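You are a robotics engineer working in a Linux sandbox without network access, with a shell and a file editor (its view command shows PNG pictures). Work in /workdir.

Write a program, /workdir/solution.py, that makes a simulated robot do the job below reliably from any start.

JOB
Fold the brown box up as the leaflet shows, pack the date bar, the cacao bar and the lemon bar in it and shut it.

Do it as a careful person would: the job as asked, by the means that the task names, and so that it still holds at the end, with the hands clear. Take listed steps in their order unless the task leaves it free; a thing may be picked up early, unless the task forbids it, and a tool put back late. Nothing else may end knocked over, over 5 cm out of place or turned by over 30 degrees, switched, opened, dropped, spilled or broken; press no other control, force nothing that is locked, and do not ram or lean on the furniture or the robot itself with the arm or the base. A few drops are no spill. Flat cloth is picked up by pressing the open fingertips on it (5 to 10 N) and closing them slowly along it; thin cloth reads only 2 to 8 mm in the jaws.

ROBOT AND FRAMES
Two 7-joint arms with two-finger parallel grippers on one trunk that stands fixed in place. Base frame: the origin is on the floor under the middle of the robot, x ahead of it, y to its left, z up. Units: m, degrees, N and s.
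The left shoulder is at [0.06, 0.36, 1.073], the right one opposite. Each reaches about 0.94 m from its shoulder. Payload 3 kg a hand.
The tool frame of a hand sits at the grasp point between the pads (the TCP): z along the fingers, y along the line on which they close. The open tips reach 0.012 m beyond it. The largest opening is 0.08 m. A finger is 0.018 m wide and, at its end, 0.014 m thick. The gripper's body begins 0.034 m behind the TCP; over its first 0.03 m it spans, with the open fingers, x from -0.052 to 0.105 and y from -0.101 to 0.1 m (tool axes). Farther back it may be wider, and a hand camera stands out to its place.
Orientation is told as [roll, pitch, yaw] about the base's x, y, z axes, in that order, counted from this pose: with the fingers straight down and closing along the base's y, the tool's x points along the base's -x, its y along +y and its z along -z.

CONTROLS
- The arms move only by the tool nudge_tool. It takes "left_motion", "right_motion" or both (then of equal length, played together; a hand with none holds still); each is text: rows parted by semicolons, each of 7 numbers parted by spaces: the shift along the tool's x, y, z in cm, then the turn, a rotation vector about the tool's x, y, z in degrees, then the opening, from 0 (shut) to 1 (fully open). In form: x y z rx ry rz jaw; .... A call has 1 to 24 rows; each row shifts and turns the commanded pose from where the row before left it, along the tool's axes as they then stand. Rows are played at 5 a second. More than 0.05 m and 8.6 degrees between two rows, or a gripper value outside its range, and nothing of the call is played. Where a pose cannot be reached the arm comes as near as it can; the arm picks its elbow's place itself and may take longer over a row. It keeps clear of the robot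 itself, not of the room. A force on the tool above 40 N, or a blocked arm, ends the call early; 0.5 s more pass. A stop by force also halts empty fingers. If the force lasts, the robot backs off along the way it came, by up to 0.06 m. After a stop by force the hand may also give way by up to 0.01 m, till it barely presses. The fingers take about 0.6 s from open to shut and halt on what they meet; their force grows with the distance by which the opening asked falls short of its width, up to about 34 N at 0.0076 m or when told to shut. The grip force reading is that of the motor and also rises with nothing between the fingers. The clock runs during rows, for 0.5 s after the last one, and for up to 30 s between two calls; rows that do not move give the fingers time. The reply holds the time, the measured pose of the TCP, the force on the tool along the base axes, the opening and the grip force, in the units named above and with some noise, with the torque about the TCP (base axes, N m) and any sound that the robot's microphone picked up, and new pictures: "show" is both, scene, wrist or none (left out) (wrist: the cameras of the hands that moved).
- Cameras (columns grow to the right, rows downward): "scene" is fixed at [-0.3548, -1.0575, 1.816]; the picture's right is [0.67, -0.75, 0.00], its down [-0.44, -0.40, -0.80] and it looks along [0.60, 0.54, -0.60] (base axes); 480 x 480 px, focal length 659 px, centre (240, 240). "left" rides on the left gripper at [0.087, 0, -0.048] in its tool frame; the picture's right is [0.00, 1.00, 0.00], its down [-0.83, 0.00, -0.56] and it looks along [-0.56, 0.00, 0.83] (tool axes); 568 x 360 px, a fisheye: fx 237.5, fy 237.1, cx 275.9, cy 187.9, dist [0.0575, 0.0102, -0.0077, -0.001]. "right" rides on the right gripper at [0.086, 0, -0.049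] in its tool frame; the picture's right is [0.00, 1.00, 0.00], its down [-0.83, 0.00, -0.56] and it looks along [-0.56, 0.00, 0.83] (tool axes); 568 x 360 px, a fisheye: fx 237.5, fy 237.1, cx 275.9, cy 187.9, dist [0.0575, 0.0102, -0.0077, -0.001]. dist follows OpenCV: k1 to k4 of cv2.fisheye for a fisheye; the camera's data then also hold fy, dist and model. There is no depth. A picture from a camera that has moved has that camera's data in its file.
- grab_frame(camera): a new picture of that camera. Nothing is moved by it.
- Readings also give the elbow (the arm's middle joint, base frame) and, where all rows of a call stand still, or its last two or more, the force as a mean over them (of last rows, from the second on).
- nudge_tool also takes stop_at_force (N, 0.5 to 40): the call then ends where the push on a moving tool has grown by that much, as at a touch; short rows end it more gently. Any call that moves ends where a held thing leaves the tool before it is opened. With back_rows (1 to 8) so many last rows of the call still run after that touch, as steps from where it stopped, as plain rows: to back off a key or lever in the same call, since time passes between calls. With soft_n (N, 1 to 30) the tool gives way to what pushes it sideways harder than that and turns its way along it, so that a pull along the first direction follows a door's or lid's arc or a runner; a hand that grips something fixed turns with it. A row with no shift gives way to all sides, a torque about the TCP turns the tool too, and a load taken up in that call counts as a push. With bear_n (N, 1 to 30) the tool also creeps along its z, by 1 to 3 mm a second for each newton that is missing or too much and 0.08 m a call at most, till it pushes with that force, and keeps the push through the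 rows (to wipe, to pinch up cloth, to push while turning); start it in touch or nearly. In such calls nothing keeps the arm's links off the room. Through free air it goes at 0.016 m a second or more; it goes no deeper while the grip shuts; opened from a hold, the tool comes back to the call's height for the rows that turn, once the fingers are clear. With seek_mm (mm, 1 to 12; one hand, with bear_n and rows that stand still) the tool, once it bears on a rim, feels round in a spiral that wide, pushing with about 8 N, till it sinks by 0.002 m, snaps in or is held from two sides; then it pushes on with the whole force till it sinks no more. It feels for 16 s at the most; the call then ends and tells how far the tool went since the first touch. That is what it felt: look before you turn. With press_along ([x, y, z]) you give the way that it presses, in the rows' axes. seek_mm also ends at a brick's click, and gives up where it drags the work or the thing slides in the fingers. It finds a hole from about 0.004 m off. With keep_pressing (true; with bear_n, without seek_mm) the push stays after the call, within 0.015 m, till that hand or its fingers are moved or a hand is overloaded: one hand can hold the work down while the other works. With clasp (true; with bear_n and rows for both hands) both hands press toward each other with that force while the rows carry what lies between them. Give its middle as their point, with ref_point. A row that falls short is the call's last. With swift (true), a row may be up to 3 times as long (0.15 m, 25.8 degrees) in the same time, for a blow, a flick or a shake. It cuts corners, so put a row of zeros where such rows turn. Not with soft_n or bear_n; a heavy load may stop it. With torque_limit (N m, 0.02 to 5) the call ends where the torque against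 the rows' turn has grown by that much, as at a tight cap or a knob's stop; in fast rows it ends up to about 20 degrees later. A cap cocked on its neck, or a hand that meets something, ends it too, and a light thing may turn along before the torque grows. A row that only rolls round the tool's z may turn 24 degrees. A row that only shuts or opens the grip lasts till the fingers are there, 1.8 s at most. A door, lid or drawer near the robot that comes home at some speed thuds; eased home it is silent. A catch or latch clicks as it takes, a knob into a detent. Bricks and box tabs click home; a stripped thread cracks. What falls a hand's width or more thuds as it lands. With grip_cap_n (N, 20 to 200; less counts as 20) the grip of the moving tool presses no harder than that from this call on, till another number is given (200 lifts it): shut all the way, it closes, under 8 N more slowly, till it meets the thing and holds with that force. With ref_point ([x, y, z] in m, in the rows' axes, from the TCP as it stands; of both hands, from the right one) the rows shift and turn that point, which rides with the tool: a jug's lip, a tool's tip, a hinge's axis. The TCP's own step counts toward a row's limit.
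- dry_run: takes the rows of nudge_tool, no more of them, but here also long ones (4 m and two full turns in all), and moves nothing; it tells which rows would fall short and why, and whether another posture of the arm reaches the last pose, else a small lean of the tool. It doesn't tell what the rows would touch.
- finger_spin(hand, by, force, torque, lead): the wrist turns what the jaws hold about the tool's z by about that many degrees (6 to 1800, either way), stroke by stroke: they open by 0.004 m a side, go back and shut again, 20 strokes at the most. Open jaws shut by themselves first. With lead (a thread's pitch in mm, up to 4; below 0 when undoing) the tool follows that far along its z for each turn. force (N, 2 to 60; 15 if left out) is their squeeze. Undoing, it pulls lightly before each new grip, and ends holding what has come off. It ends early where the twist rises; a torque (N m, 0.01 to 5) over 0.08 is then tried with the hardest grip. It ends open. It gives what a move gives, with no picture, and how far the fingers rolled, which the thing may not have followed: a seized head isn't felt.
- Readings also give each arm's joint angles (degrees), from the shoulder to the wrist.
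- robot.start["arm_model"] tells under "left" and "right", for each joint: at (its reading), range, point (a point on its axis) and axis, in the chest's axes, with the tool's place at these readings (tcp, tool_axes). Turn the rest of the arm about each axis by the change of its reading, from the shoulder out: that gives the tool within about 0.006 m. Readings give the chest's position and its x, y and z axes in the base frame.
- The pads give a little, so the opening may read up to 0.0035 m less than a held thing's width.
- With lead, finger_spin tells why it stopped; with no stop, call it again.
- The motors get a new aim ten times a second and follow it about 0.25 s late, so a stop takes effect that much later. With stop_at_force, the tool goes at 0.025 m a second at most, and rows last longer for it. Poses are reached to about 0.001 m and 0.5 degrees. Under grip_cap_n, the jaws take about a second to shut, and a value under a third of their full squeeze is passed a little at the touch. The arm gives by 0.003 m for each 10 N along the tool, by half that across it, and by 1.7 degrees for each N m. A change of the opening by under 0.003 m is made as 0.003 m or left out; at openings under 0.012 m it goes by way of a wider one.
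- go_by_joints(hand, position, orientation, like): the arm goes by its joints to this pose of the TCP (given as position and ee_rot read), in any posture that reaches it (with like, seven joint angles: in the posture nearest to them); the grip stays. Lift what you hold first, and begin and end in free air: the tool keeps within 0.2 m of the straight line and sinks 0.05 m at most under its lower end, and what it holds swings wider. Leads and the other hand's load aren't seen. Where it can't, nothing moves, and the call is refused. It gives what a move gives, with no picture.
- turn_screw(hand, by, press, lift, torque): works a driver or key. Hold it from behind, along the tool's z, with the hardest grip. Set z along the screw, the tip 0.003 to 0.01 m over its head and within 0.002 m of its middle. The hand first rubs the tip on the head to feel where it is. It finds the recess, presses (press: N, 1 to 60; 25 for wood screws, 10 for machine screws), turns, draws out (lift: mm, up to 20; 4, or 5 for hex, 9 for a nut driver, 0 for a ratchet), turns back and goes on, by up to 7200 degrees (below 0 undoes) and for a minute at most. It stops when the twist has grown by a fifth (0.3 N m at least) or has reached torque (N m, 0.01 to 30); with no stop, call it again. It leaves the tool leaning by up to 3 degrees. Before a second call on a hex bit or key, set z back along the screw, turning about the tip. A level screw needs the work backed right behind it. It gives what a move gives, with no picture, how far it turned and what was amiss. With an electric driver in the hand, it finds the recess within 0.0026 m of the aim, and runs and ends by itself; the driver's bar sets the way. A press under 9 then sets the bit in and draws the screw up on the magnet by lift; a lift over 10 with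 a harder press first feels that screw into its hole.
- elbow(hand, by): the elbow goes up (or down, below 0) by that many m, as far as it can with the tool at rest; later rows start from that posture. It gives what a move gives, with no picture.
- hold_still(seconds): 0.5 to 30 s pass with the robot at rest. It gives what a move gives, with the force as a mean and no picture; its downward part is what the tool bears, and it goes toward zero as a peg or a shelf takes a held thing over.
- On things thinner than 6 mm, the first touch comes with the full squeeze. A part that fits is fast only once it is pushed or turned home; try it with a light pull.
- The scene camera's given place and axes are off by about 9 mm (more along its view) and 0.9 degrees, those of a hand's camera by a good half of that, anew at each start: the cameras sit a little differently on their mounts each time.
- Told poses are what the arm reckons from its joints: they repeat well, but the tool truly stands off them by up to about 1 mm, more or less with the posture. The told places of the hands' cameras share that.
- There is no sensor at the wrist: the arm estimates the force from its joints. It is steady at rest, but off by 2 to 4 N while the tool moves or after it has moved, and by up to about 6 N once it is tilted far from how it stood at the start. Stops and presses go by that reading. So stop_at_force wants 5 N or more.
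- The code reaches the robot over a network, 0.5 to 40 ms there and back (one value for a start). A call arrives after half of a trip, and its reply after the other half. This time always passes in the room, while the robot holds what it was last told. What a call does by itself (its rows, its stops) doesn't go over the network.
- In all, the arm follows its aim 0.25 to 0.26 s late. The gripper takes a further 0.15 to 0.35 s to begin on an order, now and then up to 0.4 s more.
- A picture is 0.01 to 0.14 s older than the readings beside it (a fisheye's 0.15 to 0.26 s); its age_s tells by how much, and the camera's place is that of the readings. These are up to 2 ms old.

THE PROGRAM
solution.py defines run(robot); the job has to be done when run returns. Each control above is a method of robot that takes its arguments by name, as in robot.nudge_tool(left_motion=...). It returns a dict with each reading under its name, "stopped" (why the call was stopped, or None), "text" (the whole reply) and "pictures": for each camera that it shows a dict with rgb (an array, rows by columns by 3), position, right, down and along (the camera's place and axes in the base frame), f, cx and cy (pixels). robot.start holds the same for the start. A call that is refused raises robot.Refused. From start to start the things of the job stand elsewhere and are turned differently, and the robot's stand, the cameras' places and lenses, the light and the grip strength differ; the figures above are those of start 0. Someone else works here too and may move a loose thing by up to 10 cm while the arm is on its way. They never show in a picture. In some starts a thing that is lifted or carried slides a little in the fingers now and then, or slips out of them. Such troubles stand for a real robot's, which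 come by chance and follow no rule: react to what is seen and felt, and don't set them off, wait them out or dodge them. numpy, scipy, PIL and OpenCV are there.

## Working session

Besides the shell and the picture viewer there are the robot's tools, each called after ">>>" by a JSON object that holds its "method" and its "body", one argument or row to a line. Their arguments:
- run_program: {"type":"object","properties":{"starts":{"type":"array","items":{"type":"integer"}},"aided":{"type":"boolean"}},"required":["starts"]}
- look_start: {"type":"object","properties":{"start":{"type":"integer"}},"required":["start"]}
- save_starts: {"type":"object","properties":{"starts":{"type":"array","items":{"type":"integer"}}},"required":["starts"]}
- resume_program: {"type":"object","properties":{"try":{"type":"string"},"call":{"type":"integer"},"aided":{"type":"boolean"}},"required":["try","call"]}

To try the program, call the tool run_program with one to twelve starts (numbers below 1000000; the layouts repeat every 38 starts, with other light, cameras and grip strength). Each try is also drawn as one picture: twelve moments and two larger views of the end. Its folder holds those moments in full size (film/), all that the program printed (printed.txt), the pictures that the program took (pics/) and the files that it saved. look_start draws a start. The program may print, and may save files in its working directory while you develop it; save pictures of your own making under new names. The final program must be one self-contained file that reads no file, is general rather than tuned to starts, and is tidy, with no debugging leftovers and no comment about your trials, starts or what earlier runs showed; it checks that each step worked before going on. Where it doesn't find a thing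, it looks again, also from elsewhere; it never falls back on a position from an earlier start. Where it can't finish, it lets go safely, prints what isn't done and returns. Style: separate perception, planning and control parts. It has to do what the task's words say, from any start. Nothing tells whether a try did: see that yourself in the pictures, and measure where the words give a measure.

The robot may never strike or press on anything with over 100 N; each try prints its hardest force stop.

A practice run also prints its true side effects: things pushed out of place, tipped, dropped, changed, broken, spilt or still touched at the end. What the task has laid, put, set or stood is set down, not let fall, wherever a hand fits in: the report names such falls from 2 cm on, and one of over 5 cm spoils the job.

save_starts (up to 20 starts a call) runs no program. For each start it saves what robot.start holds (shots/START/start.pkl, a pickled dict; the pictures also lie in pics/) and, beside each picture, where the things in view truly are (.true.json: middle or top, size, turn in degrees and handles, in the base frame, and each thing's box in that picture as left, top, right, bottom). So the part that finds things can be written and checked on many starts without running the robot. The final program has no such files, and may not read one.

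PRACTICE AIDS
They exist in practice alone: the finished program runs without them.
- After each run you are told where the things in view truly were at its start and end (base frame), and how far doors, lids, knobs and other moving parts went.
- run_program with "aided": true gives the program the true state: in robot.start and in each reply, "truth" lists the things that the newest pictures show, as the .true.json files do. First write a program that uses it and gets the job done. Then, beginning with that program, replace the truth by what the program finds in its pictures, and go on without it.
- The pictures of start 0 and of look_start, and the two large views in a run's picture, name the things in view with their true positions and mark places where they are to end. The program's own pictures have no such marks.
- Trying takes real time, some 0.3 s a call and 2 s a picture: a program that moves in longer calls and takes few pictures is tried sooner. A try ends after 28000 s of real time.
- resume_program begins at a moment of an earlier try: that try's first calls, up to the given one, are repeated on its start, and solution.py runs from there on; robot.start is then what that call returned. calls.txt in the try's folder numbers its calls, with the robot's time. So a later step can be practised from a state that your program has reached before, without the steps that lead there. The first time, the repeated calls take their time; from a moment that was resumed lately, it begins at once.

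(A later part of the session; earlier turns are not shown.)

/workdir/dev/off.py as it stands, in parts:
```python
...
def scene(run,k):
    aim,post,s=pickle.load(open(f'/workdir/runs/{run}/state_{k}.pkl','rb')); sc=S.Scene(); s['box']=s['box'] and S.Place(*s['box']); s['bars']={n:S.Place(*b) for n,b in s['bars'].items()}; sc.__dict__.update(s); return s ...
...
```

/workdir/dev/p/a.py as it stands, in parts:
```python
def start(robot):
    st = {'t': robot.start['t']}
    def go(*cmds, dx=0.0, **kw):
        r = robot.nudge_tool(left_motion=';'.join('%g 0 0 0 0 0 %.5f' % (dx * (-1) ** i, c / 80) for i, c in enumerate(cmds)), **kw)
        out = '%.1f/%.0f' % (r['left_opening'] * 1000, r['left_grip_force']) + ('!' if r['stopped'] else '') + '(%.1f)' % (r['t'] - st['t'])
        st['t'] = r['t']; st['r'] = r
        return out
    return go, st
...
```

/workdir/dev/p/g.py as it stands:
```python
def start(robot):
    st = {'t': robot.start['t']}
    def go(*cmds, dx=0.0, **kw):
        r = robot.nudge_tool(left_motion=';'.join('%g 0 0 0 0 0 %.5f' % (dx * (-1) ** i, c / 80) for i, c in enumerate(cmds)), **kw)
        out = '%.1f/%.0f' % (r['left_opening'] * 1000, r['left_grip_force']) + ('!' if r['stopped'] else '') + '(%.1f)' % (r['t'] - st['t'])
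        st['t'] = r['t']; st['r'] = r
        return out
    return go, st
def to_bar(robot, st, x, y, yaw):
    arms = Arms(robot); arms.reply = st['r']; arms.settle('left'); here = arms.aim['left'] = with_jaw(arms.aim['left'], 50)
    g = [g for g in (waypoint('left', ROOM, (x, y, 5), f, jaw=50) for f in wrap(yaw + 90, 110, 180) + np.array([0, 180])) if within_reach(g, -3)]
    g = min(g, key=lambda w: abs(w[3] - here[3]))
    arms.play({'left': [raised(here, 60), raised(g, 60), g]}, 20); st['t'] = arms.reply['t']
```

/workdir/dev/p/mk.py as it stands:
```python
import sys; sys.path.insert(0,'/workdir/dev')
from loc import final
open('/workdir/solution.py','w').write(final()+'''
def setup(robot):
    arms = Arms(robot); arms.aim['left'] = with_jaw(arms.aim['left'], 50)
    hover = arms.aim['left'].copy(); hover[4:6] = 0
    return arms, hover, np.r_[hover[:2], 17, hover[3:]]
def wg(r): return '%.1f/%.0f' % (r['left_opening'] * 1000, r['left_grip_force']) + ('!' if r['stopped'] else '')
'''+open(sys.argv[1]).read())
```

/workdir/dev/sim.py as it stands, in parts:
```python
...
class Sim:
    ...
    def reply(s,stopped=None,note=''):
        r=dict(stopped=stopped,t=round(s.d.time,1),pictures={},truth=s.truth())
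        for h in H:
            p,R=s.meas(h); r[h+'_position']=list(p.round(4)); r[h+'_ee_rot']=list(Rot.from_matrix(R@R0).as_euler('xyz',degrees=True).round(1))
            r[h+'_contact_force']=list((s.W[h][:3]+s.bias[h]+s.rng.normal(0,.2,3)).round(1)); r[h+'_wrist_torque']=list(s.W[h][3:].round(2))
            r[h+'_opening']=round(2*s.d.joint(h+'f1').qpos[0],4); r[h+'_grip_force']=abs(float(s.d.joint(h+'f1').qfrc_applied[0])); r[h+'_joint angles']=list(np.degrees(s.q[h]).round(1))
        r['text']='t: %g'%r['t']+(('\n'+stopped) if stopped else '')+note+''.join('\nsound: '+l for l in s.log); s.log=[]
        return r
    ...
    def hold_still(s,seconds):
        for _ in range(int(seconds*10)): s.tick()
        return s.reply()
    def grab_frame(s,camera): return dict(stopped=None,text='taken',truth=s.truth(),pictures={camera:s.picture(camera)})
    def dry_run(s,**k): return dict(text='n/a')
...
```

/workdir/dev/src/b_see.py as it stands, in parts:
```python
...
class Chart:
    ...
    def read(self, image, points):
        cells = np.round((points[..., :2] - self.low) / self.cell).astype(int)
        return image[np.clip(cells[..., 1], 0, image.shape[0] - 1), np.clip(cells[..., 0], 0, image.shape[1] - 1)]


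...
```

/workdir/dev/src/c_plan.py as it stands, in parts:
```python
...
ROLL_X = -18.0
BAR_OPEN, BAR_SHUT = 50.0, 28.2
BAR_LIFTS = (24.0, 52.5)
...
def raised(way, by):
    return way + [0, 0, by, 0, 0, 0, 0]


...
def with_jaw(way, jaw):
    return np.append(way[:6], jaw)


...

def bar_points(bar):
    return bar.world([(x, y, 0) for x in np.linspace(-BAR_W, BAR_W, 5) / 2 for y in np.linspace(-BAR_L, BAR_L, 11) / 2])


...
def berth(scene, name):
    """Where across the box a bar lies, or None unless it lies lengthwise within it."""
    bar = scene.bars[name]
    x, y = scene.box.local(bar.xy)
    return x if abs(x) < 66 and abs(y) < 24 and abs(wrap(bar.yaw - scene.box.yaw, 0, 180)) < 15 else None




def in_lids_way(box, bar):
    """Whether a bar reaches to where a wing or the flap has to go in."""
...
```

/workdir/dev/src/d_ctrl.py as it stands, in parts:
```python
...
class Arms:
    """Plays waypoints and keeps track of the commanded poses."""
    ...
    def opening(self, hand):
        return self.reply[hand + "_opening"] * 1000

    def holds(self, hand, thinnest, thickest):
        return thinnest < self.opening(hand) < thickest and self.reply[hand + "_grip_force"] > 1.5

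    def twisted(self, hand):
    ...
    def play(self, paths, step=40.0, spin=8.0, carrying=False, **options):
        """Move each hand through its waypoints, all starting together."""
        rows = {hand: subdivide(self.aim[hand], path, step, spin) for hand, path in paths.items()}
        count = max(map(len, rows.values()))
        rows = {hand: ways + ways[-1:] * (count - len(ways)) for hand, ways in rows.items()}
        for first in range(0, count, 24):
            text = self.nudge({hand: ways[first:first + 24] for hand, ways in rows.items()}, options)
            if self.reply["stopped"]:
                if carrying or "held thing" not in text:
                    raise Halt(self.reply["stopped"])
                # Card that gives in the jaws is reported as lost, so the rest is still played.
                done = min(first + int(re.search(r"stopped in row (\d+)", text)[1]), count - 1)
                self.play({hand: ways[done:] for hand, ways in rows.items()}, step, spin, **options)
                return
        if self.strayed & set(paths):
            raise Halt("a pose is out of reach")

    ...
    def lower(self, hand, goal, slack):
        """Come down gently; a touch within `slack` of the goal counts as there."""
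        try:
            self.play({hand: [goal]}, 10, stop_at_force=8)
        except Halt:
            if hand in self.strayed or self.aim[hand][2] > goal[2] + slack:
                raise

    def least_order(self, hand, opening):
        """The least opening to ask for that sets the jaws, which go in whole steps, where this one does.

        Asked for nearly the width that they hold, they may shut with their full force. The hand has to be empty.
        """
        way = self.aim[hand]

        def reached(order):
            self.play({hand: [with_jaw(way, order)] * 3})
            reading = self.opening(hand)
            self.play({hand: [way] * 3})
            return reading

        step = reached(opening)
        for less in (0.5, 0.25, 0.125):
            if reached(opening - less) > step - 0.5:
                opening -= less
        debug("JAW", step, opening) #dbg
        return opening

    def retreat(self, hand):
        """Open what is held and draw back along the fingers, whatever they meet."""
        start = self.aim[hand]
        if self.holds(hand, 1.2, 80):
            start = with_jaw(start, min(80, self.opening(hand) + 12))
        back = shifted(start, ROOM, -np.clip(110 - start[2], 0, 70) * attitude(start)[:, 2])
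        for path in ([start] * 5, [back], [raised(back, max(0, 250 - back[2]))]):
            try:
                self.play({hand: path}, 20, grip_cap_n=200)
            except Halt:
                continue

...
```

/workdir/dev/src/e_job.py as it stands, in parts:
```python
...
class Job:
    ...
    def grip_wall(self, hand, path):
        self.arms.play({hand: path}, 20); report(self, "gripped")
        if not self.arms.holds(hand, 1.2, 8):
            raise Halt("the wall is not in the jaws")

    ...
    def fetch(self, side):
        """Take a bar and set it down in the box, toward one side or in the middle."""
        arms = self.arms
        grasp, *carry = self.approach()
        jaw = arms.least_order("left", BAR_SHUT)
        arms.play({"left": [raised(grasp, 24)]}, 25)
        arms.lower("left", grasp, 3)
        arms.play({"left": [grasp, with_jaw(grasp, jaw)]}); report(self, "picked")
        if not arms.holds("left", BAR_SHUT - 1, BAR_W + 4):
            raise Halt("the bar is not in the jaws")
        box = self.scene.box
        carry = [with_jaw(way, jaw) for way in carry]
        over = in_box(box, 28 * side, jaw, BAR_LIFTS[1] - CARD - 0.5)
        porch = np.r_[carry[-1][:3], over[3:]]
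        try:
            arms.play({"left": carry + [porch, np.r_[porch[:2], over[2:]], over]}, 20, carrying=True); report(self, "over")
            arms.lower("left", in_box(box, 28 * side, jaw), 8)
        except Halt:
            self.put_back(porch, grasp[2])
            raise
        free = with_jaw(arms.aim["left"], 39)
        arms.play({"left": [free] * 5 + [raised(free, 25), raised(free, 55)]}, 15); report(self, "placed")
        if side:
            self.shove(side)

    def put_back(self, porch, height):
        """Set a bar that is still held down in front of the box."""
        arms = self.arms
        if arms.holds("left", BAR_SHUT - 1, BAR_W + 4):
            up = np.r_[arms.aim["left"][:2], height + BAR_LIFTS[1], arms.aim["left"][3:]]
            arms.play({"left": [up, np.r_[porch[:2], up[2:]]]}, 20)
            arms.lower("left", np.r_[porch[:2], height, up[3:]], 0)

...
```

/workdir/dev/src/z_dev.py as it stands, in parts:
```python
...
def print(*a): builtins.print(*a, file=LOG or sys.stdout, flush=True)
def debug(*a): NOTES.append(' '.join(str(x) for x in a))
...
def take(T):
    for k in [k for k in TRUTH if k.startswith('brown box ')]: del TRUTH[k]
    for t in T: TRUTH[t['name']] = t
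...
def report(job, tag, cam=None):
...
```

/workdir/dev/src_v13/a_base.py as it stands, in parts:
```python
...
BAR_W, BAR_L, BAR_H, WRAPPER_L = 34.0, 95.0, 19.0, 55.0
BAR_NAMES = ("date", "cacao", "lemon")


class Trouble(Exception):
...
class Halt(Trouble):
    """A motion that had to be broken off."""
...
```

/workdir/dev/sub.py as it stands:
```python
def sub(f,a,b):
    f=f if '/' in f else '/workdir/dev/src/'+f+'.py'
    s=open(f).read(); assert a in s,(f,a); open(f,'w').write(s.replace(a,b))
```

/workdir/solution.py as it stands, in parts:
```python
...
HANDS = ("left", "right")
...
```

>>> {"method": "resume_program", "body": {
  "try": "085_start180",
  "call": 296
}}

```text
start 180: the program ran to its end; ended at 615 s after 36 calls; force stops 0; side effects: bar date broken; picture: runs/089_start180/film.png
truly, at the start (base frame, m): brown box middle [0.675, -0.139, 0.741], turned 172.0 degrees; date bar middle [0.665, 0.169, 0.749], turned 80.0 degrees; brown box inside top [0.674, -0.141, 0.743], turned 172.0 degrees; cacao bar middle [0.762, 0.066, 0.749], turned 70.0 degrees; lemon bar middle [0.769, 0.19, 0.749], turned 7.0 degrees; pothos cutting middle [0.669, 0.285, 0.824], turned -20.0 degrees; pothos cutting middle [0.723, 0.285, 0.824], turned 20.0 degrees; glass tube middle [0.669, 0.375, 0.813], turned -90.0 degrees; pothos cutting middle [0.777, 0.285, 0.824], turned -5.0 degrees; glass tube middle [0.723, 0.375, 0.813], turned -90.0 degrees; brown box right back ear middle [0.56, -0.217, 0.741], turned to 0.0 degrees (shut 90.0, open 0.0); brown box right side middle [0.572, -0.125, 0.741], turned to 0.0 degrees (shut 90.0, open 0.0); cutting holder middle [0.75, 0.285, 0.777], turned -90.0 degrees; pothos cutting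 middle [0.831, 0.285, 0.824], turned 10.0 degrees; glass tube middle [0.777, 0.375, 0.813], turned -90.0 degrees; brown box right lid wing middle [0.557, -0.309, 0.741], turned to 0.0 degrees (shut 90.0, open 0.0)
truly, at the end (base frame, m): brown box middle [0.604, -0.147, 0.741], turned 163.0 degrees; date bar middle [0.651, 0.127, 0.749], turned 79.0 degrees; brown box inside top [0.604, -0.149, 0.743], turned 163.0 degrees; cacao bar middle [0.762, 0.066, 0.749], turned 70.0 degrees; lemon bar middle [0.769, 0.19, 0.749], turned 7.0 degrees; pothos cutting middle [0.669, 0.285, 0.824], turned -20.0 degrees; cutting holder middle [0.75, 0.285, 0.777], turned -90.0 degrees; pothos cutting middle [0.723, 0.285, 0.824], turned 20.0 degrees; brown box lid flap middle [0.539, -0.365, 0.841], turned to 62.2 degrees (shut 90.0, open 0.0); brown box front wall middle [0.625, -0.078, 0.763], turned to 89.3 degrees (shut 90.0, open 0.0); brown box wall top middle [0.624, -0.081, 0.785], turned to 88.8 degrees (shut 90.0, open 0.0); brown box inner wall middle [0.623, -0.085, 0.763], turned to 90.2 degrees (shut 90.0, open 0.0); pothos cutting middle [0.777, 0.285, 0.824], turned -5.0 degrees; brown box left front ear middle [0.677, -0.097, 0.763], turned to 89.5 degrees (shut 90.0, open 0.0); pothos cutting middle [0.831, 0.285, 0.824], turned 10.0 degrees; glass tube middle [0.669, 0.375, 0.813], turned -90.0 degrees
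truly, parts that move: brown box right back ear turns from 90 (shut) to 0 (open) degrees: 0 at the start, 0 to 0 on the way, 0 at the end; brown box right side turns from 90 (shut) to 0 (open) degrees: 0 at the start, 0 to 0 on the way, 0 at the end; brown box right lid wing turns from 90 (shut) to 0 (open) degrees: 0 at the start, 0 to 0 on the way, 0 at the end; brown box lid flap turns from 90 (shut) to 0 (open) degrees: 62.2 at the start, 62.2 to 62.2 on the way, 62.2 at the end; brown box front wall turns from 90 (shut) to 0 (open) degrees: 89.3 at the start, 89.3 to 89.3 on the way, 89.3 at the end; brown box wall top turns from 90 (shut) to 0 (open) degrees: 88.8 at the start, 88.8 to 88.8 on the way, 88.8 at the end; brown box inner wall turns from 90 (shut) to 0 (open) degrees: 90.2 at the start, 90.2 to 90.2 on the way, 90.2 at the end; brown box left front ear turns from 90 (shut) to 0 (open) degrees: 89.5 at the start, 89.5 to 89.5 on the way, 89.5 at the end
moving 32.0 32.3/3(1.9) 31.6/6(2.3) 32.4/3(1.9) 31.6/6!(1.1) 32.4/3(1.9) 31.7/6(1.9) 32.4/3(1.9)
moving 31.5 32.2/4(2.1) 32.2/4(2.1) 32.1/4(1.9) 32.1/4(2.0) 32.1/4(1.9) 32.1/4(1.9) 32.1/4(1.9)
moving 31.0 31.5/6(2.1) 26.3/19!(1.3) 31.3/0(1.9) 31.3/0(0.9)
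```

```bash
cd /workdir; cp -r dev/src dev/src_085; cd dev; python3 - <<'EOF'
from sub import sub
import re
s = open('src/d_ctrl.py').read()
a = s.index('    def least_order'); b = s.index('    def retreat')
s = s[:a] + '''    def take(self, hand, orders):
        """Close to each of these openings in turn till something is held; gives that opening.

        The jaws cannot make small changes, so they open again after each try.
        """
        way = self.aim[hand]
        for order in orders:
            self.play({hand: [with_jaw(way, order)] * 5})
            debug("JAW", order, self.opening(hand), self.reply[hand + "_grip_force"]) #dbg
            if self.holds(hand, order - 2.5, way[6] - 10, 2.0):
                return order
            self.play({hand: [way] * 3})
        raise Halt("nothing is in the jaws")

''' + s[b:]
open('src/d_ctrl.py', 'w').write(s)
sub('d_ctrl', '''    def holds(self, hand, thinnest, thickest):
        return thinnest < self.opening(hand) < thickest and self.reply[hand + "_grip_force"] > 1.5
''', '''    def holds(self, hand, thinnest=1.2, thickest=80.0, force=0.8):
        return thinnest < self.opening(hand) < thickest and self.reply[hand + "_grip_force"] > force
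''')
sub('d_ctrl', '''            if self.reply["stopped"]:
                if carrying or "held thing" not in text:
                    raise Halt(self.reply["stopped"])
                # Card that gives in the jaws is reported as lost, so the rest is still played.
                done = min(first + int(re.search(r"stopped in row (\\d+)", text)[1]), count - 1)
                self.play({hand: ways[done:] for hand, ways in rows.items()}, step, spin, **options)
                return
''', '''            if carrying and not all(map(self.holds, paths)):
                raise Halt("the load has left the jaws")
            if self.reply["stopped"]:
                if "held thing" not in text:
                    raise Halt(self.reply["stopped"])
                # A thing that gives in the jaws is reported as lost, so the rest is still played.
                done = min(first + int(re.search(r"stopped in row (\\d+)", text)[1]), count - 1)
                self.play({hand: ways[done:] for hand, ways in rows.items()}, step, spin, carrying, **options)
                return
''')
sub('d_ctrl', 'if self.holds(hand, 1.2, 80):', 'if self.holds(hand):')
sub('e_job', 'if not self.arms.holds(hand, 1.2, 8):', 'if not self.arms.holds(hand, thickest=8, force=1.5):')
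sub('e_job', '''        jaw = arms.least_order("left", BAR_SHUT)
''', '')
sub('e_job', '''        arms.play({"left": [grasp, with_jaw(grasp, jaw)]}); report(self, "picked")
        if not arms.holds("left", BAR_SHUT - 1, BAR_W + 4):
            raise Halt("the bar is not in the jaws")
''', '''        arms.play({"left": [grasp]})
        jaw = arms.take("left", grips(self.scene.loose[0])); report(self, "picked")
''')
sub('e_job', 'if arms.holds("left", BAR_SHUT - 1, BAR_W + 4):', 'if arms.holds("left"):')
sub('c_plan', 'BAR_OPEN, BAR_SHUT = 50.0, 28.2', 'BAR_OPEN = 50.0')
sub('c_plan', '''def bar_points(bar):''', '''def grips(name):
    """The openings at which to try to hold a bar: a soft one barely under its width, any other firmly."""
    light, firm = [1.0, 1.4, 1.8], [5.7, 6.3, 6.9]
    return BAR_W - np.array(light + firm if name in SOFT_BARS else firm)


def bar_points(bar):''')
sub('a_base', '''BAR_NAMES = ("date", "cacao", "lemon")
''', '''BAR_NAMES = ("date", "cacao", "lemon")
SOFT_BARS = ("date",)
''')
sub('c_plan', '''else None




def in_lids_way''', '''else None


def in_lids_way''')
EOF
grep -n "BAR_SHUT\|least_order" src/*; cd ..
cat dev/p/g.py > dev/p/a.py; cat >> dev/p/a.py <<'EOF'
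def run(robot):
    arms = Arms(robot); g = with_jaw(arms.aim['left'], 50); g[4:6] = 0; arms.aim['left'][6] = 50
    rng = np.random.default_rng(2); log = []
    nudge = arms.nudge
    def spy(rows, options):
        t = nudge(rows, options); log.append('%.1f/%.0f%s' % (arms.opening('left'), arms.reply['left_grip_force'], '!' if arms.reply['stopped'] else '')); return t
    arms.nudge = spy
    for k in range(45):
        log.clear()
        arms.play({'left': [with_jaw(g, rng.uniform(54, 58))]}); arms.play({'left': [g]}); log.clear()
        try:
            jaw = arms.take('left', grips('date')); h = with_jaw(g, jaw)
            if k % 3 == 0:
                arms.play({'left': [raised(h, 24), raised(h, 40) + [-30, -60, 0, -40, 0, 0, 0], raised(h, 24)]}, 20, carrying=True)
                arms.lower('left', h, 3)
        except Halt as e:
            print(k, 'HALT', e, ' '.join(log)); break
        print(k, jaw, ' '.join(log))
    arms.play({'left': [g] * 3})
EOF
python3 dev/p/mk.py dev/p/a.py
```

```text
(no output)
```

>>> {"method": "resume_program", "body": {
  "try": "085_start180",
  "call": 296
}}

```text
start 180: the program ran to its end; ended at 947 s after 240 calls; force stops 0; side effects: bar date broken; picture: runs/090_start180/film.png
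truly, at the start (base frame, m): brown box middle [0.675, -0.139, 0.741], turned 172.0 degrees; date bar middle [0.665, 0.169, 0.749], turned 80.0 degrees; brown box inside top [0.674, -0.141, 0.743], turned 172.0 degrees; cacao bar middle [0.762, 0.066, 0.749], turned 70.0 degrees; lemon bar middle [0.769, 0.19, 0.749], turned 7.0 degrees; pothos cutting middle [0.669, 0.285, 0.824], turned -20.0 degrees; pothos cutting middle [0.723, 0.285, 0.824], turned 20.0 degrees; glass tube middle [0.669, 0.375, 0.813], turned -90.0 degrees; pothos cutting middle [0.777, 0.285, 0.824], turned -5.0 degrees; glass tube middle [0.723, 0.375, 0.813], turned -90.0 degrees; brown box right back ear middle [0.56, -0.217, 0.741], turned to 0.0 degrees (shut 90.0, open 0.0); brown box right side middle [0.572, -0.125, 0.741], turned to 0.0 degrees (shut 90.0, open 0.0); cutting holder middle [0.75, 0.285, 0.777], turned -90.0 degrees; pothos cutting middle [0.831, 0.285, 0.824], turned 10.0 degrees; glass tube middle [0.777, 0.375, 0.813], turned -90.0 degrees; brown box right lid wing middle [0.557, -0.309, 0.741], turned to 0.0 degrees (shut 90.0, open 0.0)
truly, at the end (base frame, m): brown box middle [0.604, -0.147, 0.741], turned 163.0 degrees; date bar middle [0.651, 0.126, 0.749], turned 79.0 degrees; brown box inside top [0.604, -0.149, 0.743], turned 163.0 degrees; cacao bar middle [0.762, 0.066, 0.749], turned 70.0 degrees; lemon bar middle [0.769, 0.19, 0.749], turned 7.0 degrees; pothos cutting middle [0.669, 0.285, 0.824], turned -20.0 degrees; cutting holder middle [0.75, 0.285, 0.777], turned -90.0 degrees; pothos cutting middle [0.723, 0.285, 0.824], turned 20.0 degrees; brown box lid flap middle [0.539, -0.365, 0.841], turned to 62.2 degrees (shut 90.0, open 0.0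); brown box front wall middle [0.625, -0.078, 0.763], turned to 89.3 degrees (shut 90.0, open 0.0); brown box wall top middle [0.624, -0.081, 0.785], turned to 88.8 degrees (shut 90.0, open 0.0); brown box inner wall middle [0.623, -0.085, 0.763], turned to 90.2 degrees (shut 90.0, open 0.0); pothos cutting middle [0.777, 0.285, 0.824], turned -5.0 degrees; brown box left front ear middle [0.677, -0.097, 0.763], turned to 89.5 degrees (shut 90.0, open 0.0); pothos cutting middle [0.831, 0.285, 0.824], turned 10.0 degrees; glass tube middle [0.669, 0.375, 0.813], turned -90.0 degrees
truly, parts that move: brown box right back ear turns from 90 (shut) to 0 (open) degrees: 0 at the start, 0 to 0 on the way, 0 at the end; brown box right side turns from 90 (shut) to 0 (open) degrees: 0 at the start, 0 to 0 on the way, 0 at the end; brown box right lid wing turns from 90 (shut) to 0 (open) degrees: 0 at the start, 0 to 0 on the way, 0 at the end; brown box lid flap turns from 90 (shut) to 0 (open) degrees: 62.2 at the start, 62.2 to 62.2 on the way, 62.2 at the end; brown box front wall turns from 90 (shut) to 0 (open) degrees: 89.3 at the start, 89.3 to 89.3 on the way, 89.3 at the end; brown box wall top turns from 90 (shut) to 0 (open) degrees: 88.8 at the start, 88.8 to 88.8 on the way, 88.8 at the end; brown box inner wall turns from 90 (shut) to 0 (open) degrees: 90.2 at the start, 90.2 to 90.2 on the way, 90.2 at the end; brown box left front ear turns from 90 (shut) to 0 (open) degrees: 89.5 at the start, 89.5 to 89.5 on the way, 89.5 at the end
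0 32.6 32.9/1 49.9/0 31.7/6 31.7/6 31.7/6
1 33.0 33.2/2
2 33.0 31.8/5
3 33.0 33.3/3 33.3/2 33.3/2
4 33.0 31.8/5
5 33.0 33.5/3
6 33.0 31.8/5 31.8/5 31.8/5
7 32.6 33.1/1 50.1/0 32.6/2
8 32.6 32.9/1 49.9/0 31.8/5
9 32.6 33.0/1 50.0/0 31.7/6 31.7/5 31.7/6
10 32.6 33.0/1 50.0/0 31.8/6
11 32.6 33.0/1 50.0/0 31.8/5
12 32.6 33.0/2 50.0/0 31.7/6 31.7/6 31.7/5
13 33.0 33.4/3
14 33.0 31.8/5
15 33.0 33.5/2 33.5/3 33.3/2
16 33.0 31.8/6
17 32.6 33.1/1 50.1/0 32.6/3
18 32.6 32.9/2 49.9/0 31.8/5 31.8/6 31.8/6
19 32.2 33.1/2 50.1/0 32.7/2 49.7/0 31.7/6
20 32.6 33.0/2 50.0/0 31.8/5
21 32.6 33.1/2 50.1/0 32.6/2 32.6/2 32.6/2
22 32.6 33.1/2 50.1/0 32.9/3
23 33.0 33.5/3
24 33.0 31.8/5 31.8/5 31.8/5
25 33.0 33.5/3
26 33.0 31.8/6
27 33.0 33.4/2 33.5/3 33.1/1
28 32.2 33.2/0 50.2/0 32.7/2 49.7/0 31.7/6
29 32.6 33.0/2 50.1/0 31.8/6
30 32.6 33.0/1 50.0/0 31.8/5 31.8/5 31.8/6
31 32.6 33.0/1 50.0/0 31.8/6
32 32.6 33.0/1 50.0/0 31.7/6
33 32.6 33.0/1 50.0/0 31.8/5 31.8/6 31.8/5
34 32.6 33.2/2 50.2/0 32.8/2
35 33.0 33.3/2
36 33.0 31.8/5 31.8/5 31.8/6
37 33.0 33.5/2
38 33.0 31.8/5
39 33.0 33.3/3 33.5/3 33.2/1
40 28.3 33.0/0 50.0/0 33.0/0 50.0/0 32.0/0 50.0/0 28.7/3
41 28.3 32.7/0 49.7/0 32.7/0 49.7/0 32.7/0 49.7/0 28.0/6
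42 28.3 33.0/0 50.0/0 33.0/0 50.0/0 32.0/0 50.0/0 28.7/3 28.7/3 28.7/2
43 28.3 32.7/0 49.7/0 32.7/0 49.7/0 32.7/0 49.7/0 28.0/6
44 28.3 33.0/0 50.0/0 33.0/0 50.0/0 32.0/0 50.0/0 28.7/3
```

```bash
cd /workdir; cat dev/p/g.py > dev/p/a.py; cat >> dev/p/a.py <<'EOF'
import time
def run(robot):
    go, st = start(robot)
    r = robot.dry_run(left_motion='0 0 0 0 0 0 0.5'); print(sorted(r))
    poll = (lambda: robot.dry_run(left_motion='0 0 0 0 0 0 0.5')) if 'left_opening' in r else None
    n = 14 if poll else 6
    poll = poll or (lambda: robot.grab_frame(camera='scene'))
    for c in (33.0, 33.0, 33.0, 33.0, 32.5, 32.5):
        go(60, 60); t0 = st['t']
        out = [go(c, dx=0.1)]
        for i in range(n):
            time.sleep(0.04); r = poll()
            out.append('%.2f:%.1f/%.1f' % (r['t'] - t0, r['left_opening'] * 1000, r['left_grip_force']))
        st['t'] = r['t']
        print(c, ' '.join(out), go(c, c, dx=-0.05))
    go(50)
EOF
python3 dev/p/mk.py dev/p/a.py
```

```text
(no output)
```

>>> {"method": "resume_program", "body": {
  "try": "085_start180",
  "call": 296
}}

```text
start 180: the program crashed; ended at 566 s after 4 calls; force stops 0; side effects: bar date is still touched; picture: runs/091_start180/film.png
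truly, at the start (base frame, m): brown box middle [0.675, -0.139, 0.741], turned 172.0 degrees; date bar middle [0.665, 0.169, 0.749], turned 80.0 degrees; brown box inside top [0.674, -0.141, 0.743], turned 172.0 degrees; cacao bar middle [0.762, 0.066, 0.749], turned 70.0 degrees; lemon bar middle [0.769, 0.19, 0.749], turned 7.0 degrees; pothos cutting middle [0.669, 0.285, 0.824], turned -20.0 degrees; pothos cutting middle [0.723, 0.285, 0.824], turned 20.0 degrees; glass tube middle [0.669, 0.375, 0.813], turned -90.0 degrees; pothos cutting middle [0.777, 0.285, 0.824], turned -5.0 degrees; glass tube middle [0.723, 0.375, 0.813], turned -90.0 degrees; brown box right back ear middle [0.56, -0.217, 0.741], turned to 0.0 degrees (shut 90.0, open 0.0); brown box right side middle [0.572, -0.125, 0.741], turned to 0.0 degrees (shut 90.0, open 0.0); cutting holder middle [0.75, 0.285, 0.777], turned -90.0 degrees; pothos cutting middle [0.831, 0.285, 0.824], turned 10.0 degrees; glass tube middle [0.777, 0.375, 0.813], turned -90.0 degrees; brown box right lid wing middle [0.557, -0.309, 0.741], turned to 0.0 degrees (shut 90.0, open 0.0)
truly, at the end (base frame, m): brown box middle [0.604, -0.147, 0.741], turned 163.0 degrees; date bar middle [0.651, 0.127, 0.749], turned 79.0 degrees; brown box inside top [0.604, -0.149, 0.743], turned 163.0 degrees; cacao bar middle [0.762, 0.066, 0.749], turned 70.0 degrees; lemon bar middle [0.769, 0.19, 0.749], turned 7.0 degrees; pothos cutting middle [0.669, 0.285, 0.824], turned -20.0 degrees; cutting holder middle [0.75, 0.285, 0.777], turned -90.0 degrees; pothos cutting middle [0.723, 0.285, 0.824], turned 20.0 degrees; brown box lid flap middle [0.539, -0.365, 0.841], turned to 62.2 degrees (shut 90.0, open 0.0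); brown box front wall middle [0.625, -0.078, 0.763], turned to 89.3 degrees (shut 90.0, open 0.0); brown box wall top middle [0.624, -0.081, 0.785], turned to 88.8 degrees (shut 90.0, open 0.0); brown box inner wall middle [0.623, -0.085, 0.763], turned to 90.2 degrees (shut 90.0, open 0.0); pothos cutting middle [0.777, 0.285, 0.824], turned -5.0 degrees; brown box left front ear middle [0.677, -0.097, 0.763], turned to 89.5 degrees (shut 90.0, open 0.0); pothos cutting middle [0.831, 0.285, 0.824], turned 10.0 degrees; glass tube middle [0.669, 0.375, 0.813], turned -90.0 degrees
truly, parts that move: brown box right back ear turns from 90 (shut) to 0 (open) degrees: 0 at the start, 0 to 0 on the way, 0 at the end; brown box right side turns from 90 (shut) to 0 (open) degrees: 0 at the start, 0 to 0 on the way, 0 at the end; brown box right lid wing turns from 90 (shut) to 0 (open) degrees: 0 at the start, 0 to 0 on the way, 0 at the end; brown box lid flap turns from 90 (shut) to 0 (open) degrees: 62.2 at the start, 62.2 to 62.2 on the way, 62.2 at the end; brown box front wall turns from 90 (shut) to 0 (open) degrees: 89.3 at the start, 89.3 to 89.3 on the way, 89.3 at the end; brown box wall top turns from 90 (shut) to 0 (open) degrees: 88.8 at the start, 88.8 to 88.8 on the way, 88.8 at the end; brown box inner wall turns from 90 (shut) to 0 (open) degrees: 90.2 at the start, 90.2 to 90.2 on the way, 90.2 at the end; brown box left front ear turns from 90 (shut) to 0 (open) degrees: 89.5 at the start, 89.5 to 89.5 on the way, 89.5 at the end
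['every row is in reach', 'pictures', 'stopped', 'text']
Traceback (most recent call last):
  File "solution.py", line 1577, in run
    out.append('%.2f:%.1f/%.1f' % (r['t'] - t0, r['left_opening'] * 1000, r['left_grip_force']))
                                   ~^^^^^
KeyError: 't'
```

```bash
cd /workdir; cat dev/p/g.py > dev/p/a.py; cat >> dev/p/a.py <<'EOF'
def run(robot):
    go, st = start(robot)
    for c in (33.0, 32.5):
      for o in (40, 40, 40, 40, 50, 50, 50, 50, 64, 64, 64, 64):
        out = [go(o, o), go(c, dx=0.1)]
        for i in range(2):
            r = robot.hold_still(seconds=0.5)
            out.append('%.1f/%.1f' % (r['left_opening'] * 1000, r['left_grip_force']))
        st['t'] = r['t']
        print(c, ' '.join(out), go(c, dx=-0.1), go(c))
    go(50)
EOF
python3 dev/p/mk.py dev/p/a.py
```

```text
(no output)
```

>>> {"method": "resume_program", "body": {
  "try": "085_start180",
  "call": 296
}}

```text
start 180: the program ran to its end; ended at 706 s after 145 calls; force stops 0; side effects: none; picture: runs/092_start180/film.png
truly, at the start (base frame, m): brown box middle [0.675, -0.139, 0.741], turned 172.0 degrees; date bar middle [0.665, 0.169, 0.749], turned 80.0 degrees; brown box inside top [0.674, -0.141, 0.743], turned 172.0 degrees; cacao bar middle [0.762, 0.066, 0.749], turned 70.0 degrees; lemon bar middle [0.769, 0.19, 0.749], turned 7.0 degrees; pothos cutting middle [0.669, 0.285, 0.824], turned -20.0 degrees; pothos cutting middle [0.723, 0.285, 0.824], turned 20.0 degrees; glass tube middle [0.669, 0.375, 0.813], turned -90.0 degrees; pothos cutting middle [0.777, 0.285, 0.824], turned -5.0 degrees; glass tube middle [0.723, 0.375, 0.813], turned -90.0 degrees; brown box right back ear middle [0.56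, -0.217, 0.741], turned to 0.0 degrees (shut 90.0, open 0.0); brown box right side middle [0.572, -0.125, 0.741], turned to 0.0 degrees (shut 90.0, open 0.0); cutting holder middle [0.75, 0.285, 0.777], turned -90.0 degrees; pothos cutting middle [0.831, 0.285, 0.824], turned 10.0 degrees; glass tube middle [0.777, 0.375, 0.813], turned -90.0 degrees; brown box right lid wing middle [0.557, -0.309, 0.741], turned to 0.0 degrees (shut 90.0, open 0.0)
truly, at the end (base frame, m): brown box middle [0.604, -0.147, 0.741], turned 163.0 degrees; date bar middle [0.665, 0.124, 0.749], turned 79.0 degrees; brown box inside top [0.604, -0.149, 0.743], turned 163.0 degrees; cacao bar middle [0.762, 0.066, 0.749], turned 70.0 degrees; lemon bar middle [0.769, 0.19, 0.749], turned 7.0 degrees; pothos cutting middle [0.669, 0.285, 0.824], turned -20.0 degrees; cutting holder middle [0.75, 0.285, 0.777], turned -90.0 degrees; pothos cutting middle [0.723, 0.285, 0.824], turned 20.0 degrees; brown box lid flap middle [0.539, -0.365, 0.841], turned to 62.2 degrees (shut 90.0, open 0.0); brown box front wall middle [0.625, -0.078, 0.763], turned to 89.3 degrees (shut 90.0, open 0.0); brown box wall top middle [0.624, -0.081, 0.785], turned to 88.8 degrees (shut 90.0, open 0.0); brown box inner wall middle [0.623, -0.085, 0.763], turned to 90.2 degrees (shut 90.0, open 0.0); pothos cutting middle [0.777, 0.285, 0.824], turned -5.0 degrees; brown box left front ear middle [0.677, -0.097, 0.763], turned to 89.5 degrees (shut 90.0, open 0.0); pothos cutting middle [0.831, 0.285, 0.824], turned 10.0 degrees; glass tube middle [0.669, 0.375, 0.813], turned -90.0 degrees
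truly, parts that move: brown box right back ear turns from 90 (shut) to 0 (open) degrees: 0 at the start, 0 to 0 on the way, 0 at the end; brown box right side turns from 90 (shut) to 0 (open) degrees: 0 at the start, 0 to 0 on the way, 0 at the end; brown box right lid wing turns from 90 (shut) to 0 (open) degrees: 0 at the start, 0 to 0 on the way, 0 at the end; brown box lid flap turns from 90 (shut) to 0 (open) degrees: 62.2 at the start, 62.2 to 62.2 on the way, 62.2 at the end; brown box front wall turns from 90 (shut) to 0 (open) degrees: 89.3 at the start, 89.3 to 89.3 on the way, 89.3 at the end; brown box wall top turns from 90 (shut) to 0 (open) degrees: 88.8 at the start, 88.8 to 88.8 on the way, 88.8 at the end; brown box inner wall turns from 90 (shut) to 0 (open) degrees: 90.2 at the start, 90.2 to 90.2 on the way, 90.2 at the end; brown box left front ear turns from 90 (shut) to 0 (open) degrees: 89.5 at the start, 89.5 to 89.5 on the way, 89.5 at the end
33.0 39.6/0(1.3) 33.3/3(1.2) 33.3/2.7 33.2/2.6 33.1/2(0.8) 33.2/2(0.7)
33.0 40.2/0(1.1) 31.8/5(1.2) 31.8/5.3 31.8/5.0 31.8/5(0.7) 31.8/6(0.7)
33.0 39.8/0(1.3) 33.3/2(1.2) 33.4/2.6 33.4/2.4 33.4/3(0.7) 33.5/3(0.7)
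33.0 40.5/0(1.3) 31.8/6(1.2) 31.8/5.2 31.8/5.1 31.8/5(0.7) 31.8/6(0.7)
33.0 49.8/0(1.3) 33.5/2(1.2) 33.5/2.3 33.5/2.7 33.5/3(0.7) 33.5/2(0.7)
33.0 50.5/0(1.3) 31.8/6(1.2) 31.8/6.0 31.8/5.1 31.8/5(0.8) 31.8/6(0.6)
33.0 49.8/0(1.4) 33.5/2(1.2) 33.5/2.8 33.5/2.6 33.5/3(0.7) 33.5/2(0.7)
33.0 50.5/0(1.3) 32.4/1(1.2) 33.3/3.5 33.3/3.6 33.3/3(0.7) 33.2/4(0.7)
33.0 64.2/0(1.3) 32.1/1(1.2) 33.2/2.6 33.3/3.8 33.3/3(0.7) 33.3/4(0.7)
33.0 64.3/0(1.3) 31.8/5(1.2) 31.8/5.3 31.8/5.7 31.8/6(0.7) 31.8/6(0.7)
33.0 63.8/0(1.3) 33.5/2(1.2) 33.5/2.3 33.5/2.8 33.4/3(0.7) 33.5/2(0.7)
33.0 64.5/0(1.3) 31.8/5(1.3) 31.8/5.1 31.8/5.1 31.8/6(0.7) 31.8/6(0.7)
32.5 39.8/0(1.1) 31.7/6(1.2) 31.7/6.1 31.7/5.4 31.7/6(0.7) 31.7/6(0.7)
32.5 39.7/0(1.1) 31.7/6(1.2) 31.7/5.8 31.7/6.4 31.7/6(0.8) 31.7/6(0.6)
32.5 39.7/0(1.4) 31.7/6(1.2) 31.7/6.1 31.7/5.6 31.7/6(0.7) 31.7/6(0.7)
32.5 39.7/0(1.1) 31.7/6(1.2) 31.7/6.3 31.7/6.0 31.7/6(0.7) 31.7/6(0.7)
32.5 49.7/0(1.3) 31.7/6(1.2) 31.7/5.9 31.7/5.9 31.7/6(0.7) 31.7/6(0.7)
32.5 49.7/0(1.3) 31.7/6(1.2) 31.8/5.6 31.8/5.7 31.7/6(0.7) 31.8/6(0.7)
32.5 49.8/0(1.3) 31.7/6(1.2) 31.7/6.0 31.7/6.3 31.7/5(0.7) 31.7/6(0.7)
32.5 49.7/0(1.4) 31.8/5!(1.0) 31.8/5.1 31.8/6.2 31.8/6(0.7) 31.8/6(0.8)
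32.5 63.8/0(1.5) 31.7/6(1.2) 31.7/5.3 31.7/6.4 31.7/6(0.7) 31.7/6(0.7)
32.5 63.7/0(1.5) 31.7/6(1.2) 31.7/6.2 31.7/6.1 31.7/6(0.7) 31.7/6(0.7)
32.5 63.7/0(1.3) 31.6/6(1.3) 31.6/6.7 31.6/6.4 31.6/6(0.7) 31.6/6(0.7)
32.5 63.6/0(1.3) 31.7/6(1.2) 31.7/4.7 31.7/5.6 31.7/6(0.7) 31.7/6(0.7)
```

```bash
cd /workdir; cat dev/p/g.py > dev/p/a.py; cat >> dev/p/a.py <<'EOF'
def run(robot):
    go, st = start(robot)
    rng = np.random.default_rng(5); out = []
    for k in range(110):
        go(rng.uniform(44, 56)); c = 32.5
        s = go(c, c, c).split('(')[0]; f = st['r']['left_grip_force']
        if f < 0.5 or f > 9:
            s += '>' + go(c, c, c).split('(')[0]
        out.append(s)
        if len(out) > 3 and all('>' in s for s in out[-3:]): break
    print(' '.join(out))
    go(50)
EOF
python3 dev/p/mk.py dev/p/a.py
```

```text
(no output)
```

>>> {"method": "resume_program", "body": {
  "try": "085_start180",
  "call": 296
}}

```text
start 180: the program ran to its end; ended at 811 s after 198 calls; force stops 0; side effects: bar date broken; picture: runs/093_start180/film.png
truly, at the start (base frame, m): brown box middle [0.675, -0.139, 0.741], turned 172.0 degrees; date bar middle [0.665, 0.169, 0.749], turned 80.0 degrees; brown box inside top [0.674, -0.141, 0.743], turned 172.0 degrees; cacao bar middle [0.762, 0.066, 0.749], turned 70.0 degrees; lemon bar middle [0.769, 0.19, 0.749], turned 7.0 degrees; pothos cutting middle [0.669, 0.285, 0.824], turned -20.0 degrees; pothos cutting middle [0.723, 0.285, 0.824], turned 20.0 degrees; glass tube middle [0.669, 0.375, 0.813], turned -90.0 degrees; pothos cutting middle [0.777, 0.285, 0.824], turned -5.0 degrees; glass tube middle [0.723, 0.375, 0.813], turned -90.0 degrees; brown box right back ear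 middle [0.56, -0.217, 0.741], turned to 0.0 degrees (shut 90.0, open 0.0); brown box right side middle [0.572, -0.125, 0.741], turned to 0.0 degrees (shut 90.0, open 0.0); cutting holder middle [0.75, 0.285, 0.777], turned -90.0 degrees; pothos cutting middle [0.831, 0.285, 0.824], turned 10.0 degrees; glass tube middle [0.777, 0.375, 0.813], turned -90.0 degrees; brown box right lid wing middle [0.557, -0.309, 0.741], turned to 0.0 degrees (shut 90.0, open 0.0)
truly, at the end (base frame, m): brown box middle [0.604, -0.147, 0.741], turned 163.0 degrees; date bar middle [0.65, 0.125, 0.749], turned 79.0 degrees; brown box inside top [0.604, -0.149, 0.743], turned 163.0 degrees; cacao bar middle [0.762, 0.066, 0.749], turned 70.0 degrees; lemon bar middle [0.769, 0.19, 0.749], turned 7.0 degrees; pothos cutting middle [0.669, 0.285, 0.824], turned -20.0 degrees; cutting holder middle [0.75, 0.285, 0.777], turned -90.0 degrees; pothos cutting middle [0.723, 0.285, 0.824], turned 20.0 degrees; brown box lid flap middle [0.539, -0.365, 0.841], turned to 62.2 degrees (shut 90.0, open 0.0); brown box front wall middle [0.625, -0.078, 0.763], turned to 89.3 degrees (shut 90.0, open 0.0); brown box wall top middle [0.624, -0.081, 0.785], turned to 88.8 degrees (shut 90.0, open 0.0); brown box inner wall middle [0.623, -0.085, 0.763], turned to 90.2 degrees (shut 90.0, open 0.0); pothos cutting middle [0.777, 0.285, 0.824], turned -5.0 degrees; brown box left front ear middle [0.677, -0.097, 0.763], turned to 89.5 degrees (shut 90.0, open 0.0); pothos cutting middle [0.831, 0.285, 0.824], turned 10.0 degrees; glass tube middle [0.669, 0.375, 0.813], turned -90.0 degrees
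truly, parts that move: brown box right back ear turns from 90 (shut) to 0 (open) degrees: 0 at the start, 0 to 0 on the way, 0 at the end; brown box right side turns from 90 (shut) to 0 (open) degrees: 0 at the start, 0 to 0 on the way, 0 at the end; brown box right lid wing turns from 90 (shut) to 0 (open) degrees: 0 at the start, 0 to 0 on the way, 0 at the end; brown box lid flap turns from 90 (shut) to 0 (open) degrees: 62.2 at the start, 62.2 to 62.2 on the way, 62.2 at the end; brown box front wall turns from 90 (shut) to 0 (open) degrees: 89.3 at the start, 89.3 to 89.3 on the way, 89.3 at the end; brown box wall top turns from 90 (shut) to 0 (open) degrees: 88.8 at the start, 88.8 to 88.8 on the way, 88.8 at the end; brown box inner wall turns from 90 (shut) to 0 (open) degrees: 90.2 at the start, 90.2 to 90.2 on the way, 90.2 at the end; brown box left front ear turns from 90 (shut) to 0 (open) degrees: 89.5 at the start, 89.5 to 89.5 on the way, 89.5 at the end
31.7/6 31.7/6 31.6/6 31.7/6 31.7/6 31.7/6 31.7/6 31.7/6 31.7/6 31.6/6 31.7/6 31.7/6 31.7/5! 31.8/6 31.7/6 31.7/6 31.7/5 31.8/6 31.7/5 31.7/5 31.7/5! 31.8/6! 31.7/6 31.7/6 31.7/6! 31.8/5! 31.7/6 31.7/6! 31.7/6! 31.7/6! 31.8/6 31.7/6! 31.8/6! 31.7/5 31.8/6! 31.7/6! 31.7/5! 31.7/6! 31.7/6! 31.8/6! 31.7/6 31.7/5 31.7/6 31.7/6 31.7/6 31.8/5 31.7/6 31.7/6 31.7/6 31.7/5 31.6/6 31.7/5 31.7/6 31.6/6 31.7/6 31.7/6 31.7/5 31.7/6 31.6/6 31.7/6 31.7/6 31.6/6 31.6/6 31.7/6 31.7/6 31.7/6 31.7/5! 31.7/6! 31.7/6 31.7/6 31.7/6 31.7/6! 31.7/6! 31.7/5! 31.7/6! 31.7/6! 31.7/6 31.6/6 31.7/6 31.7/6! 31.7/6! 31.7/6! 31.7/6! 31.7/5! 31.7/6! 31.7/6! 31.7/6! 31.6/7 31.7/6! 31.7/6 31.6/6 31.6/6 31.6/6 31.6/6 32.1/0>32.1/0 32.1/0>32.1/0 32.1/0>32.1/0
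```

```bash
cd /workdir; for r in runs/085*; do echo -n "$r: "; grep -E "^(gripped|pinched)" $r/log.txt | python3 -c "
import sys,re
L=[];R=[]
for l in sys.stdin:
    m=re.findall(r'w([\d.]+) g(\d+)',l)
    for k,(w,g) in zip((L,R),m):
        if float(w)<12 and int(g)>5: k.append(w+'/'+g)
print('L',' '.join(L[:7]),' R',' '.join(R[:4]))"; done
```

```text
runs/085_start146: L 0.0/28 2.5/36 2.5/36 6.0/36 2.5/35 2.5/36 6.5/13  R 2.5/36 6.3/36 2.5/36 2.5/36
runs/085_start147: L 0.0/15 2.8/21 2.8/21 6.4/21 2.8/21 2.8/21 6.2/21  R 2.8/21 6.2/21 2.8/21 2.8/21
runs/085_start148: L 0.0/24 2.7/33 2.7/32 6.2/32 2.7/32 2.7/32 6.2/32  R 2.7/32 5.9/32 2.7/31 2.7/32
runs/085_start149: L 0.0/20 2.7/25 2.7/25 6.2/25 2.7/25 2.7/25 6.2/25  R 2.7/25 6.2/25 2.7/24 2.7/25
runs/085_start160: L 0.0/29 2.5/40 2.5/40 5.6/40 2.5/40 2.5/40 5.9/40  R 2.5/40 6.2/40 2.5/40 2.5/41
runs/085_start179: L 0.0/32 2.7/43 2.4/44 5.4/44 2.7/43 2.7/43 6.1/43  R 2.7/42 6.1/43 2.4/43 2.4/43
runs/085_start180: L 0.0/31 2.6/41 2.6/42 6.2/41 2.6/41 2.6/40 6.2/41  R 2.6/41 6.0/41 2.6/41 2.5/41
runs/085_start184: L 0.0/16 2.7/21 2.7/21 6.2/21 2.7/21 2.7/21 6.5/20  R 2.7/20 2.7/21 2.7/21 6.2/21
```

```bash
cd /workdir/dev; python3 - <<'EOF'
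from sub import sub
sub('d_ctrl', 'thickest=80.0, force=0.8):', 'thickest=80.0, force=0.5):')
sub('d_ctrl', '''        self.clicks = 0
''', '''        self.clicks = 0
        self.strength = dict.fromkeys(HANDS, 0.0)
''')
sub('d_ctrl', '''            self.aim[hand] = ways[-1]
''', '''            self.aim[hand] = ways[-1]
            self.strength[hand] = max(self.strength[hand], self.reply[hand + "_grip_force"])
''')
sub('c_plan', '''def grips(name):
    """The openings at which to try to hold a bar: a soft one barely under its width, any other firmly."""
    light, firm = [1.0, 1.4, 1.8], [5.7, 6.3, 6.9]
    return BAR_W - np.array(light + firm if name in SOFT_BARS else firm)
''', '''def grips(name, strength):
    """The openings at which to try to hold a bar; a strong hand closes on a soft one barely under its width."""
    light, firm = [1.5, 2.0], [6.1, 6.9]
    return BAR_W - np.array(light + firm if name in SOFT_BARS and strength > 34 else firm)
''')
sub('e_job', 'grips(self.scene.loose[0])', 'grips(self.scene.loose[0], arms.strength["left"])')
EOF
cd ..; python3 dev/loc.py final; awk 'length>120' solution.py; python3 -m pyflakes solution.py 2>/dev/null; python3 -c "import solution"; grep -n "def take" -A14 solution.py; grep -n "def fetch" -A26 solution.py; grep -n "def play" -A22 solution.py; python3 dev/loc.py build 0 99 1
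```

```text
1017:    def take(self, hand, orders):
1018-        """Close to each of these openings in turn till something is held; gives that opening.
1019-
1020-        The jaws cannot make small changes, so they open again after each try.
1021-        """
1022-        way = self.aim[hand]
1023-        for order in orders:
1024-            self.play({hand: [with_jaw(way, order)] * 5})
1025-            if self.holds(hand, order - 2.5, way[6] - 10, 2.0):
1026-                return order
1027-            self.play({hand: [way] * 3})
1028-        raise Halt("nothing is in the jaws")
1029-
1030-    def retreat(self, hand):
1031-        """Open what is held and draw back along the fingers, whatever they meet."""
1409:    def fetch(self, side):
1410-        """Take a bar and set it down in the box, toward one side or in the middle."""
1411-        arms = self.arms
1412-        grasp, *carry = self.approach()
1413-        arms.play({"left": [raised(grasp, 24)]}, 25)
1414-        arms.lower("left", grasp, 3)
1415-        arms.play({"left": [grasp]})
1416-        jaw = arms.take("left", grips(self.scene.loose[0], arms.strength["left"]))
1417-        box = self.scene.box
1418-        carry = [with_jaw(way, jaw) for way in carry]
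1419-        over = in_box(box, 28 * side, jaw, BAR_LIFTS[1] - CARD - 0.5)
1420-        porch = np.r_[carry[-1][:3], over[3:]]
1421-        try:
1422-            arms.play({"left": carry + [porch, np.r_[porch[:2], over[2:]], over]}, 20, carrying=True)
1423-            arms.lower("left", in_box(box, 28 * side, jaw), 8)
1424-        except Halt:
1425-            self.put_back(porch, grasp[2])
1426-            raise
1427-        free = with_jaw(arms.aim["left"], 39)
1428-        arms.play({"left": [free] * 5 + [raised(free, 25), raised(free, 55)]}, 15)
1429-        if side:
1430-            self.shove(side)
1431-
1432-    def put_back(self, porch, height):
1433-        """Set a bar that is still held down in front of the box."""
1434-        arms = self.arms
1435-        if arms.holds("left"):
964:    def play(self, paths, step=40.0, spin=8.0, carrying=False, **options):
965-        """Move each hand through its waypoints, all starting together."""
966-        rows = {hand: subdivide(self.aim[hand], path, step, spin) for hand, path in paths.items()}
967-        count = max(map(len, rows.values()))
968-        rows = {hand: ways + ways[-1:] * (count - len(ways)) for hand, ways in rows.items()}
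969-        for first in range(0, count, 24):
970-            text = self.nudge({hand: ways[first:first + 24] for hand, ways in rows.items()}, options)
971-            if carrying and not all(map(self.holds, paths)):
972-                raise Halt("the load has left the jaws")
973-            if self.reply["stopped"]:
974-                if "held thing" not in text:
975-                    raise Halt(self.reply["stopped"])
976-                # A thing that gives in the jaws is reported as lost, so the rest is still played.
977-                done = min(first + int(re.search(r"stopped in row (\d+)", text)[1]), count - 1)
978-                self.play({hand: ways[done:] for hand, ways in rows.items()}, step, spin, carrying, **options)
979-                return
980-        if self.strayed & set(paths):
981-            raise Halt("a pose is out of reach")
982-
983-    def nudge(self, rows, options):
984-        motions = {hand + "_motion": ";".join(map(self.row, [self.aim[hand]] + ways, ways))
985-                   for hand, ways in rows.items()}
986-        try:
```

```bash
cd /workdir; python3 dev/loc.py final; cp solution.py dev/final_a.py; grep -n "debug\|report(\|#dbg" solution.py | head; wc -l solution.py
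```

```text
1547 solution.py
```

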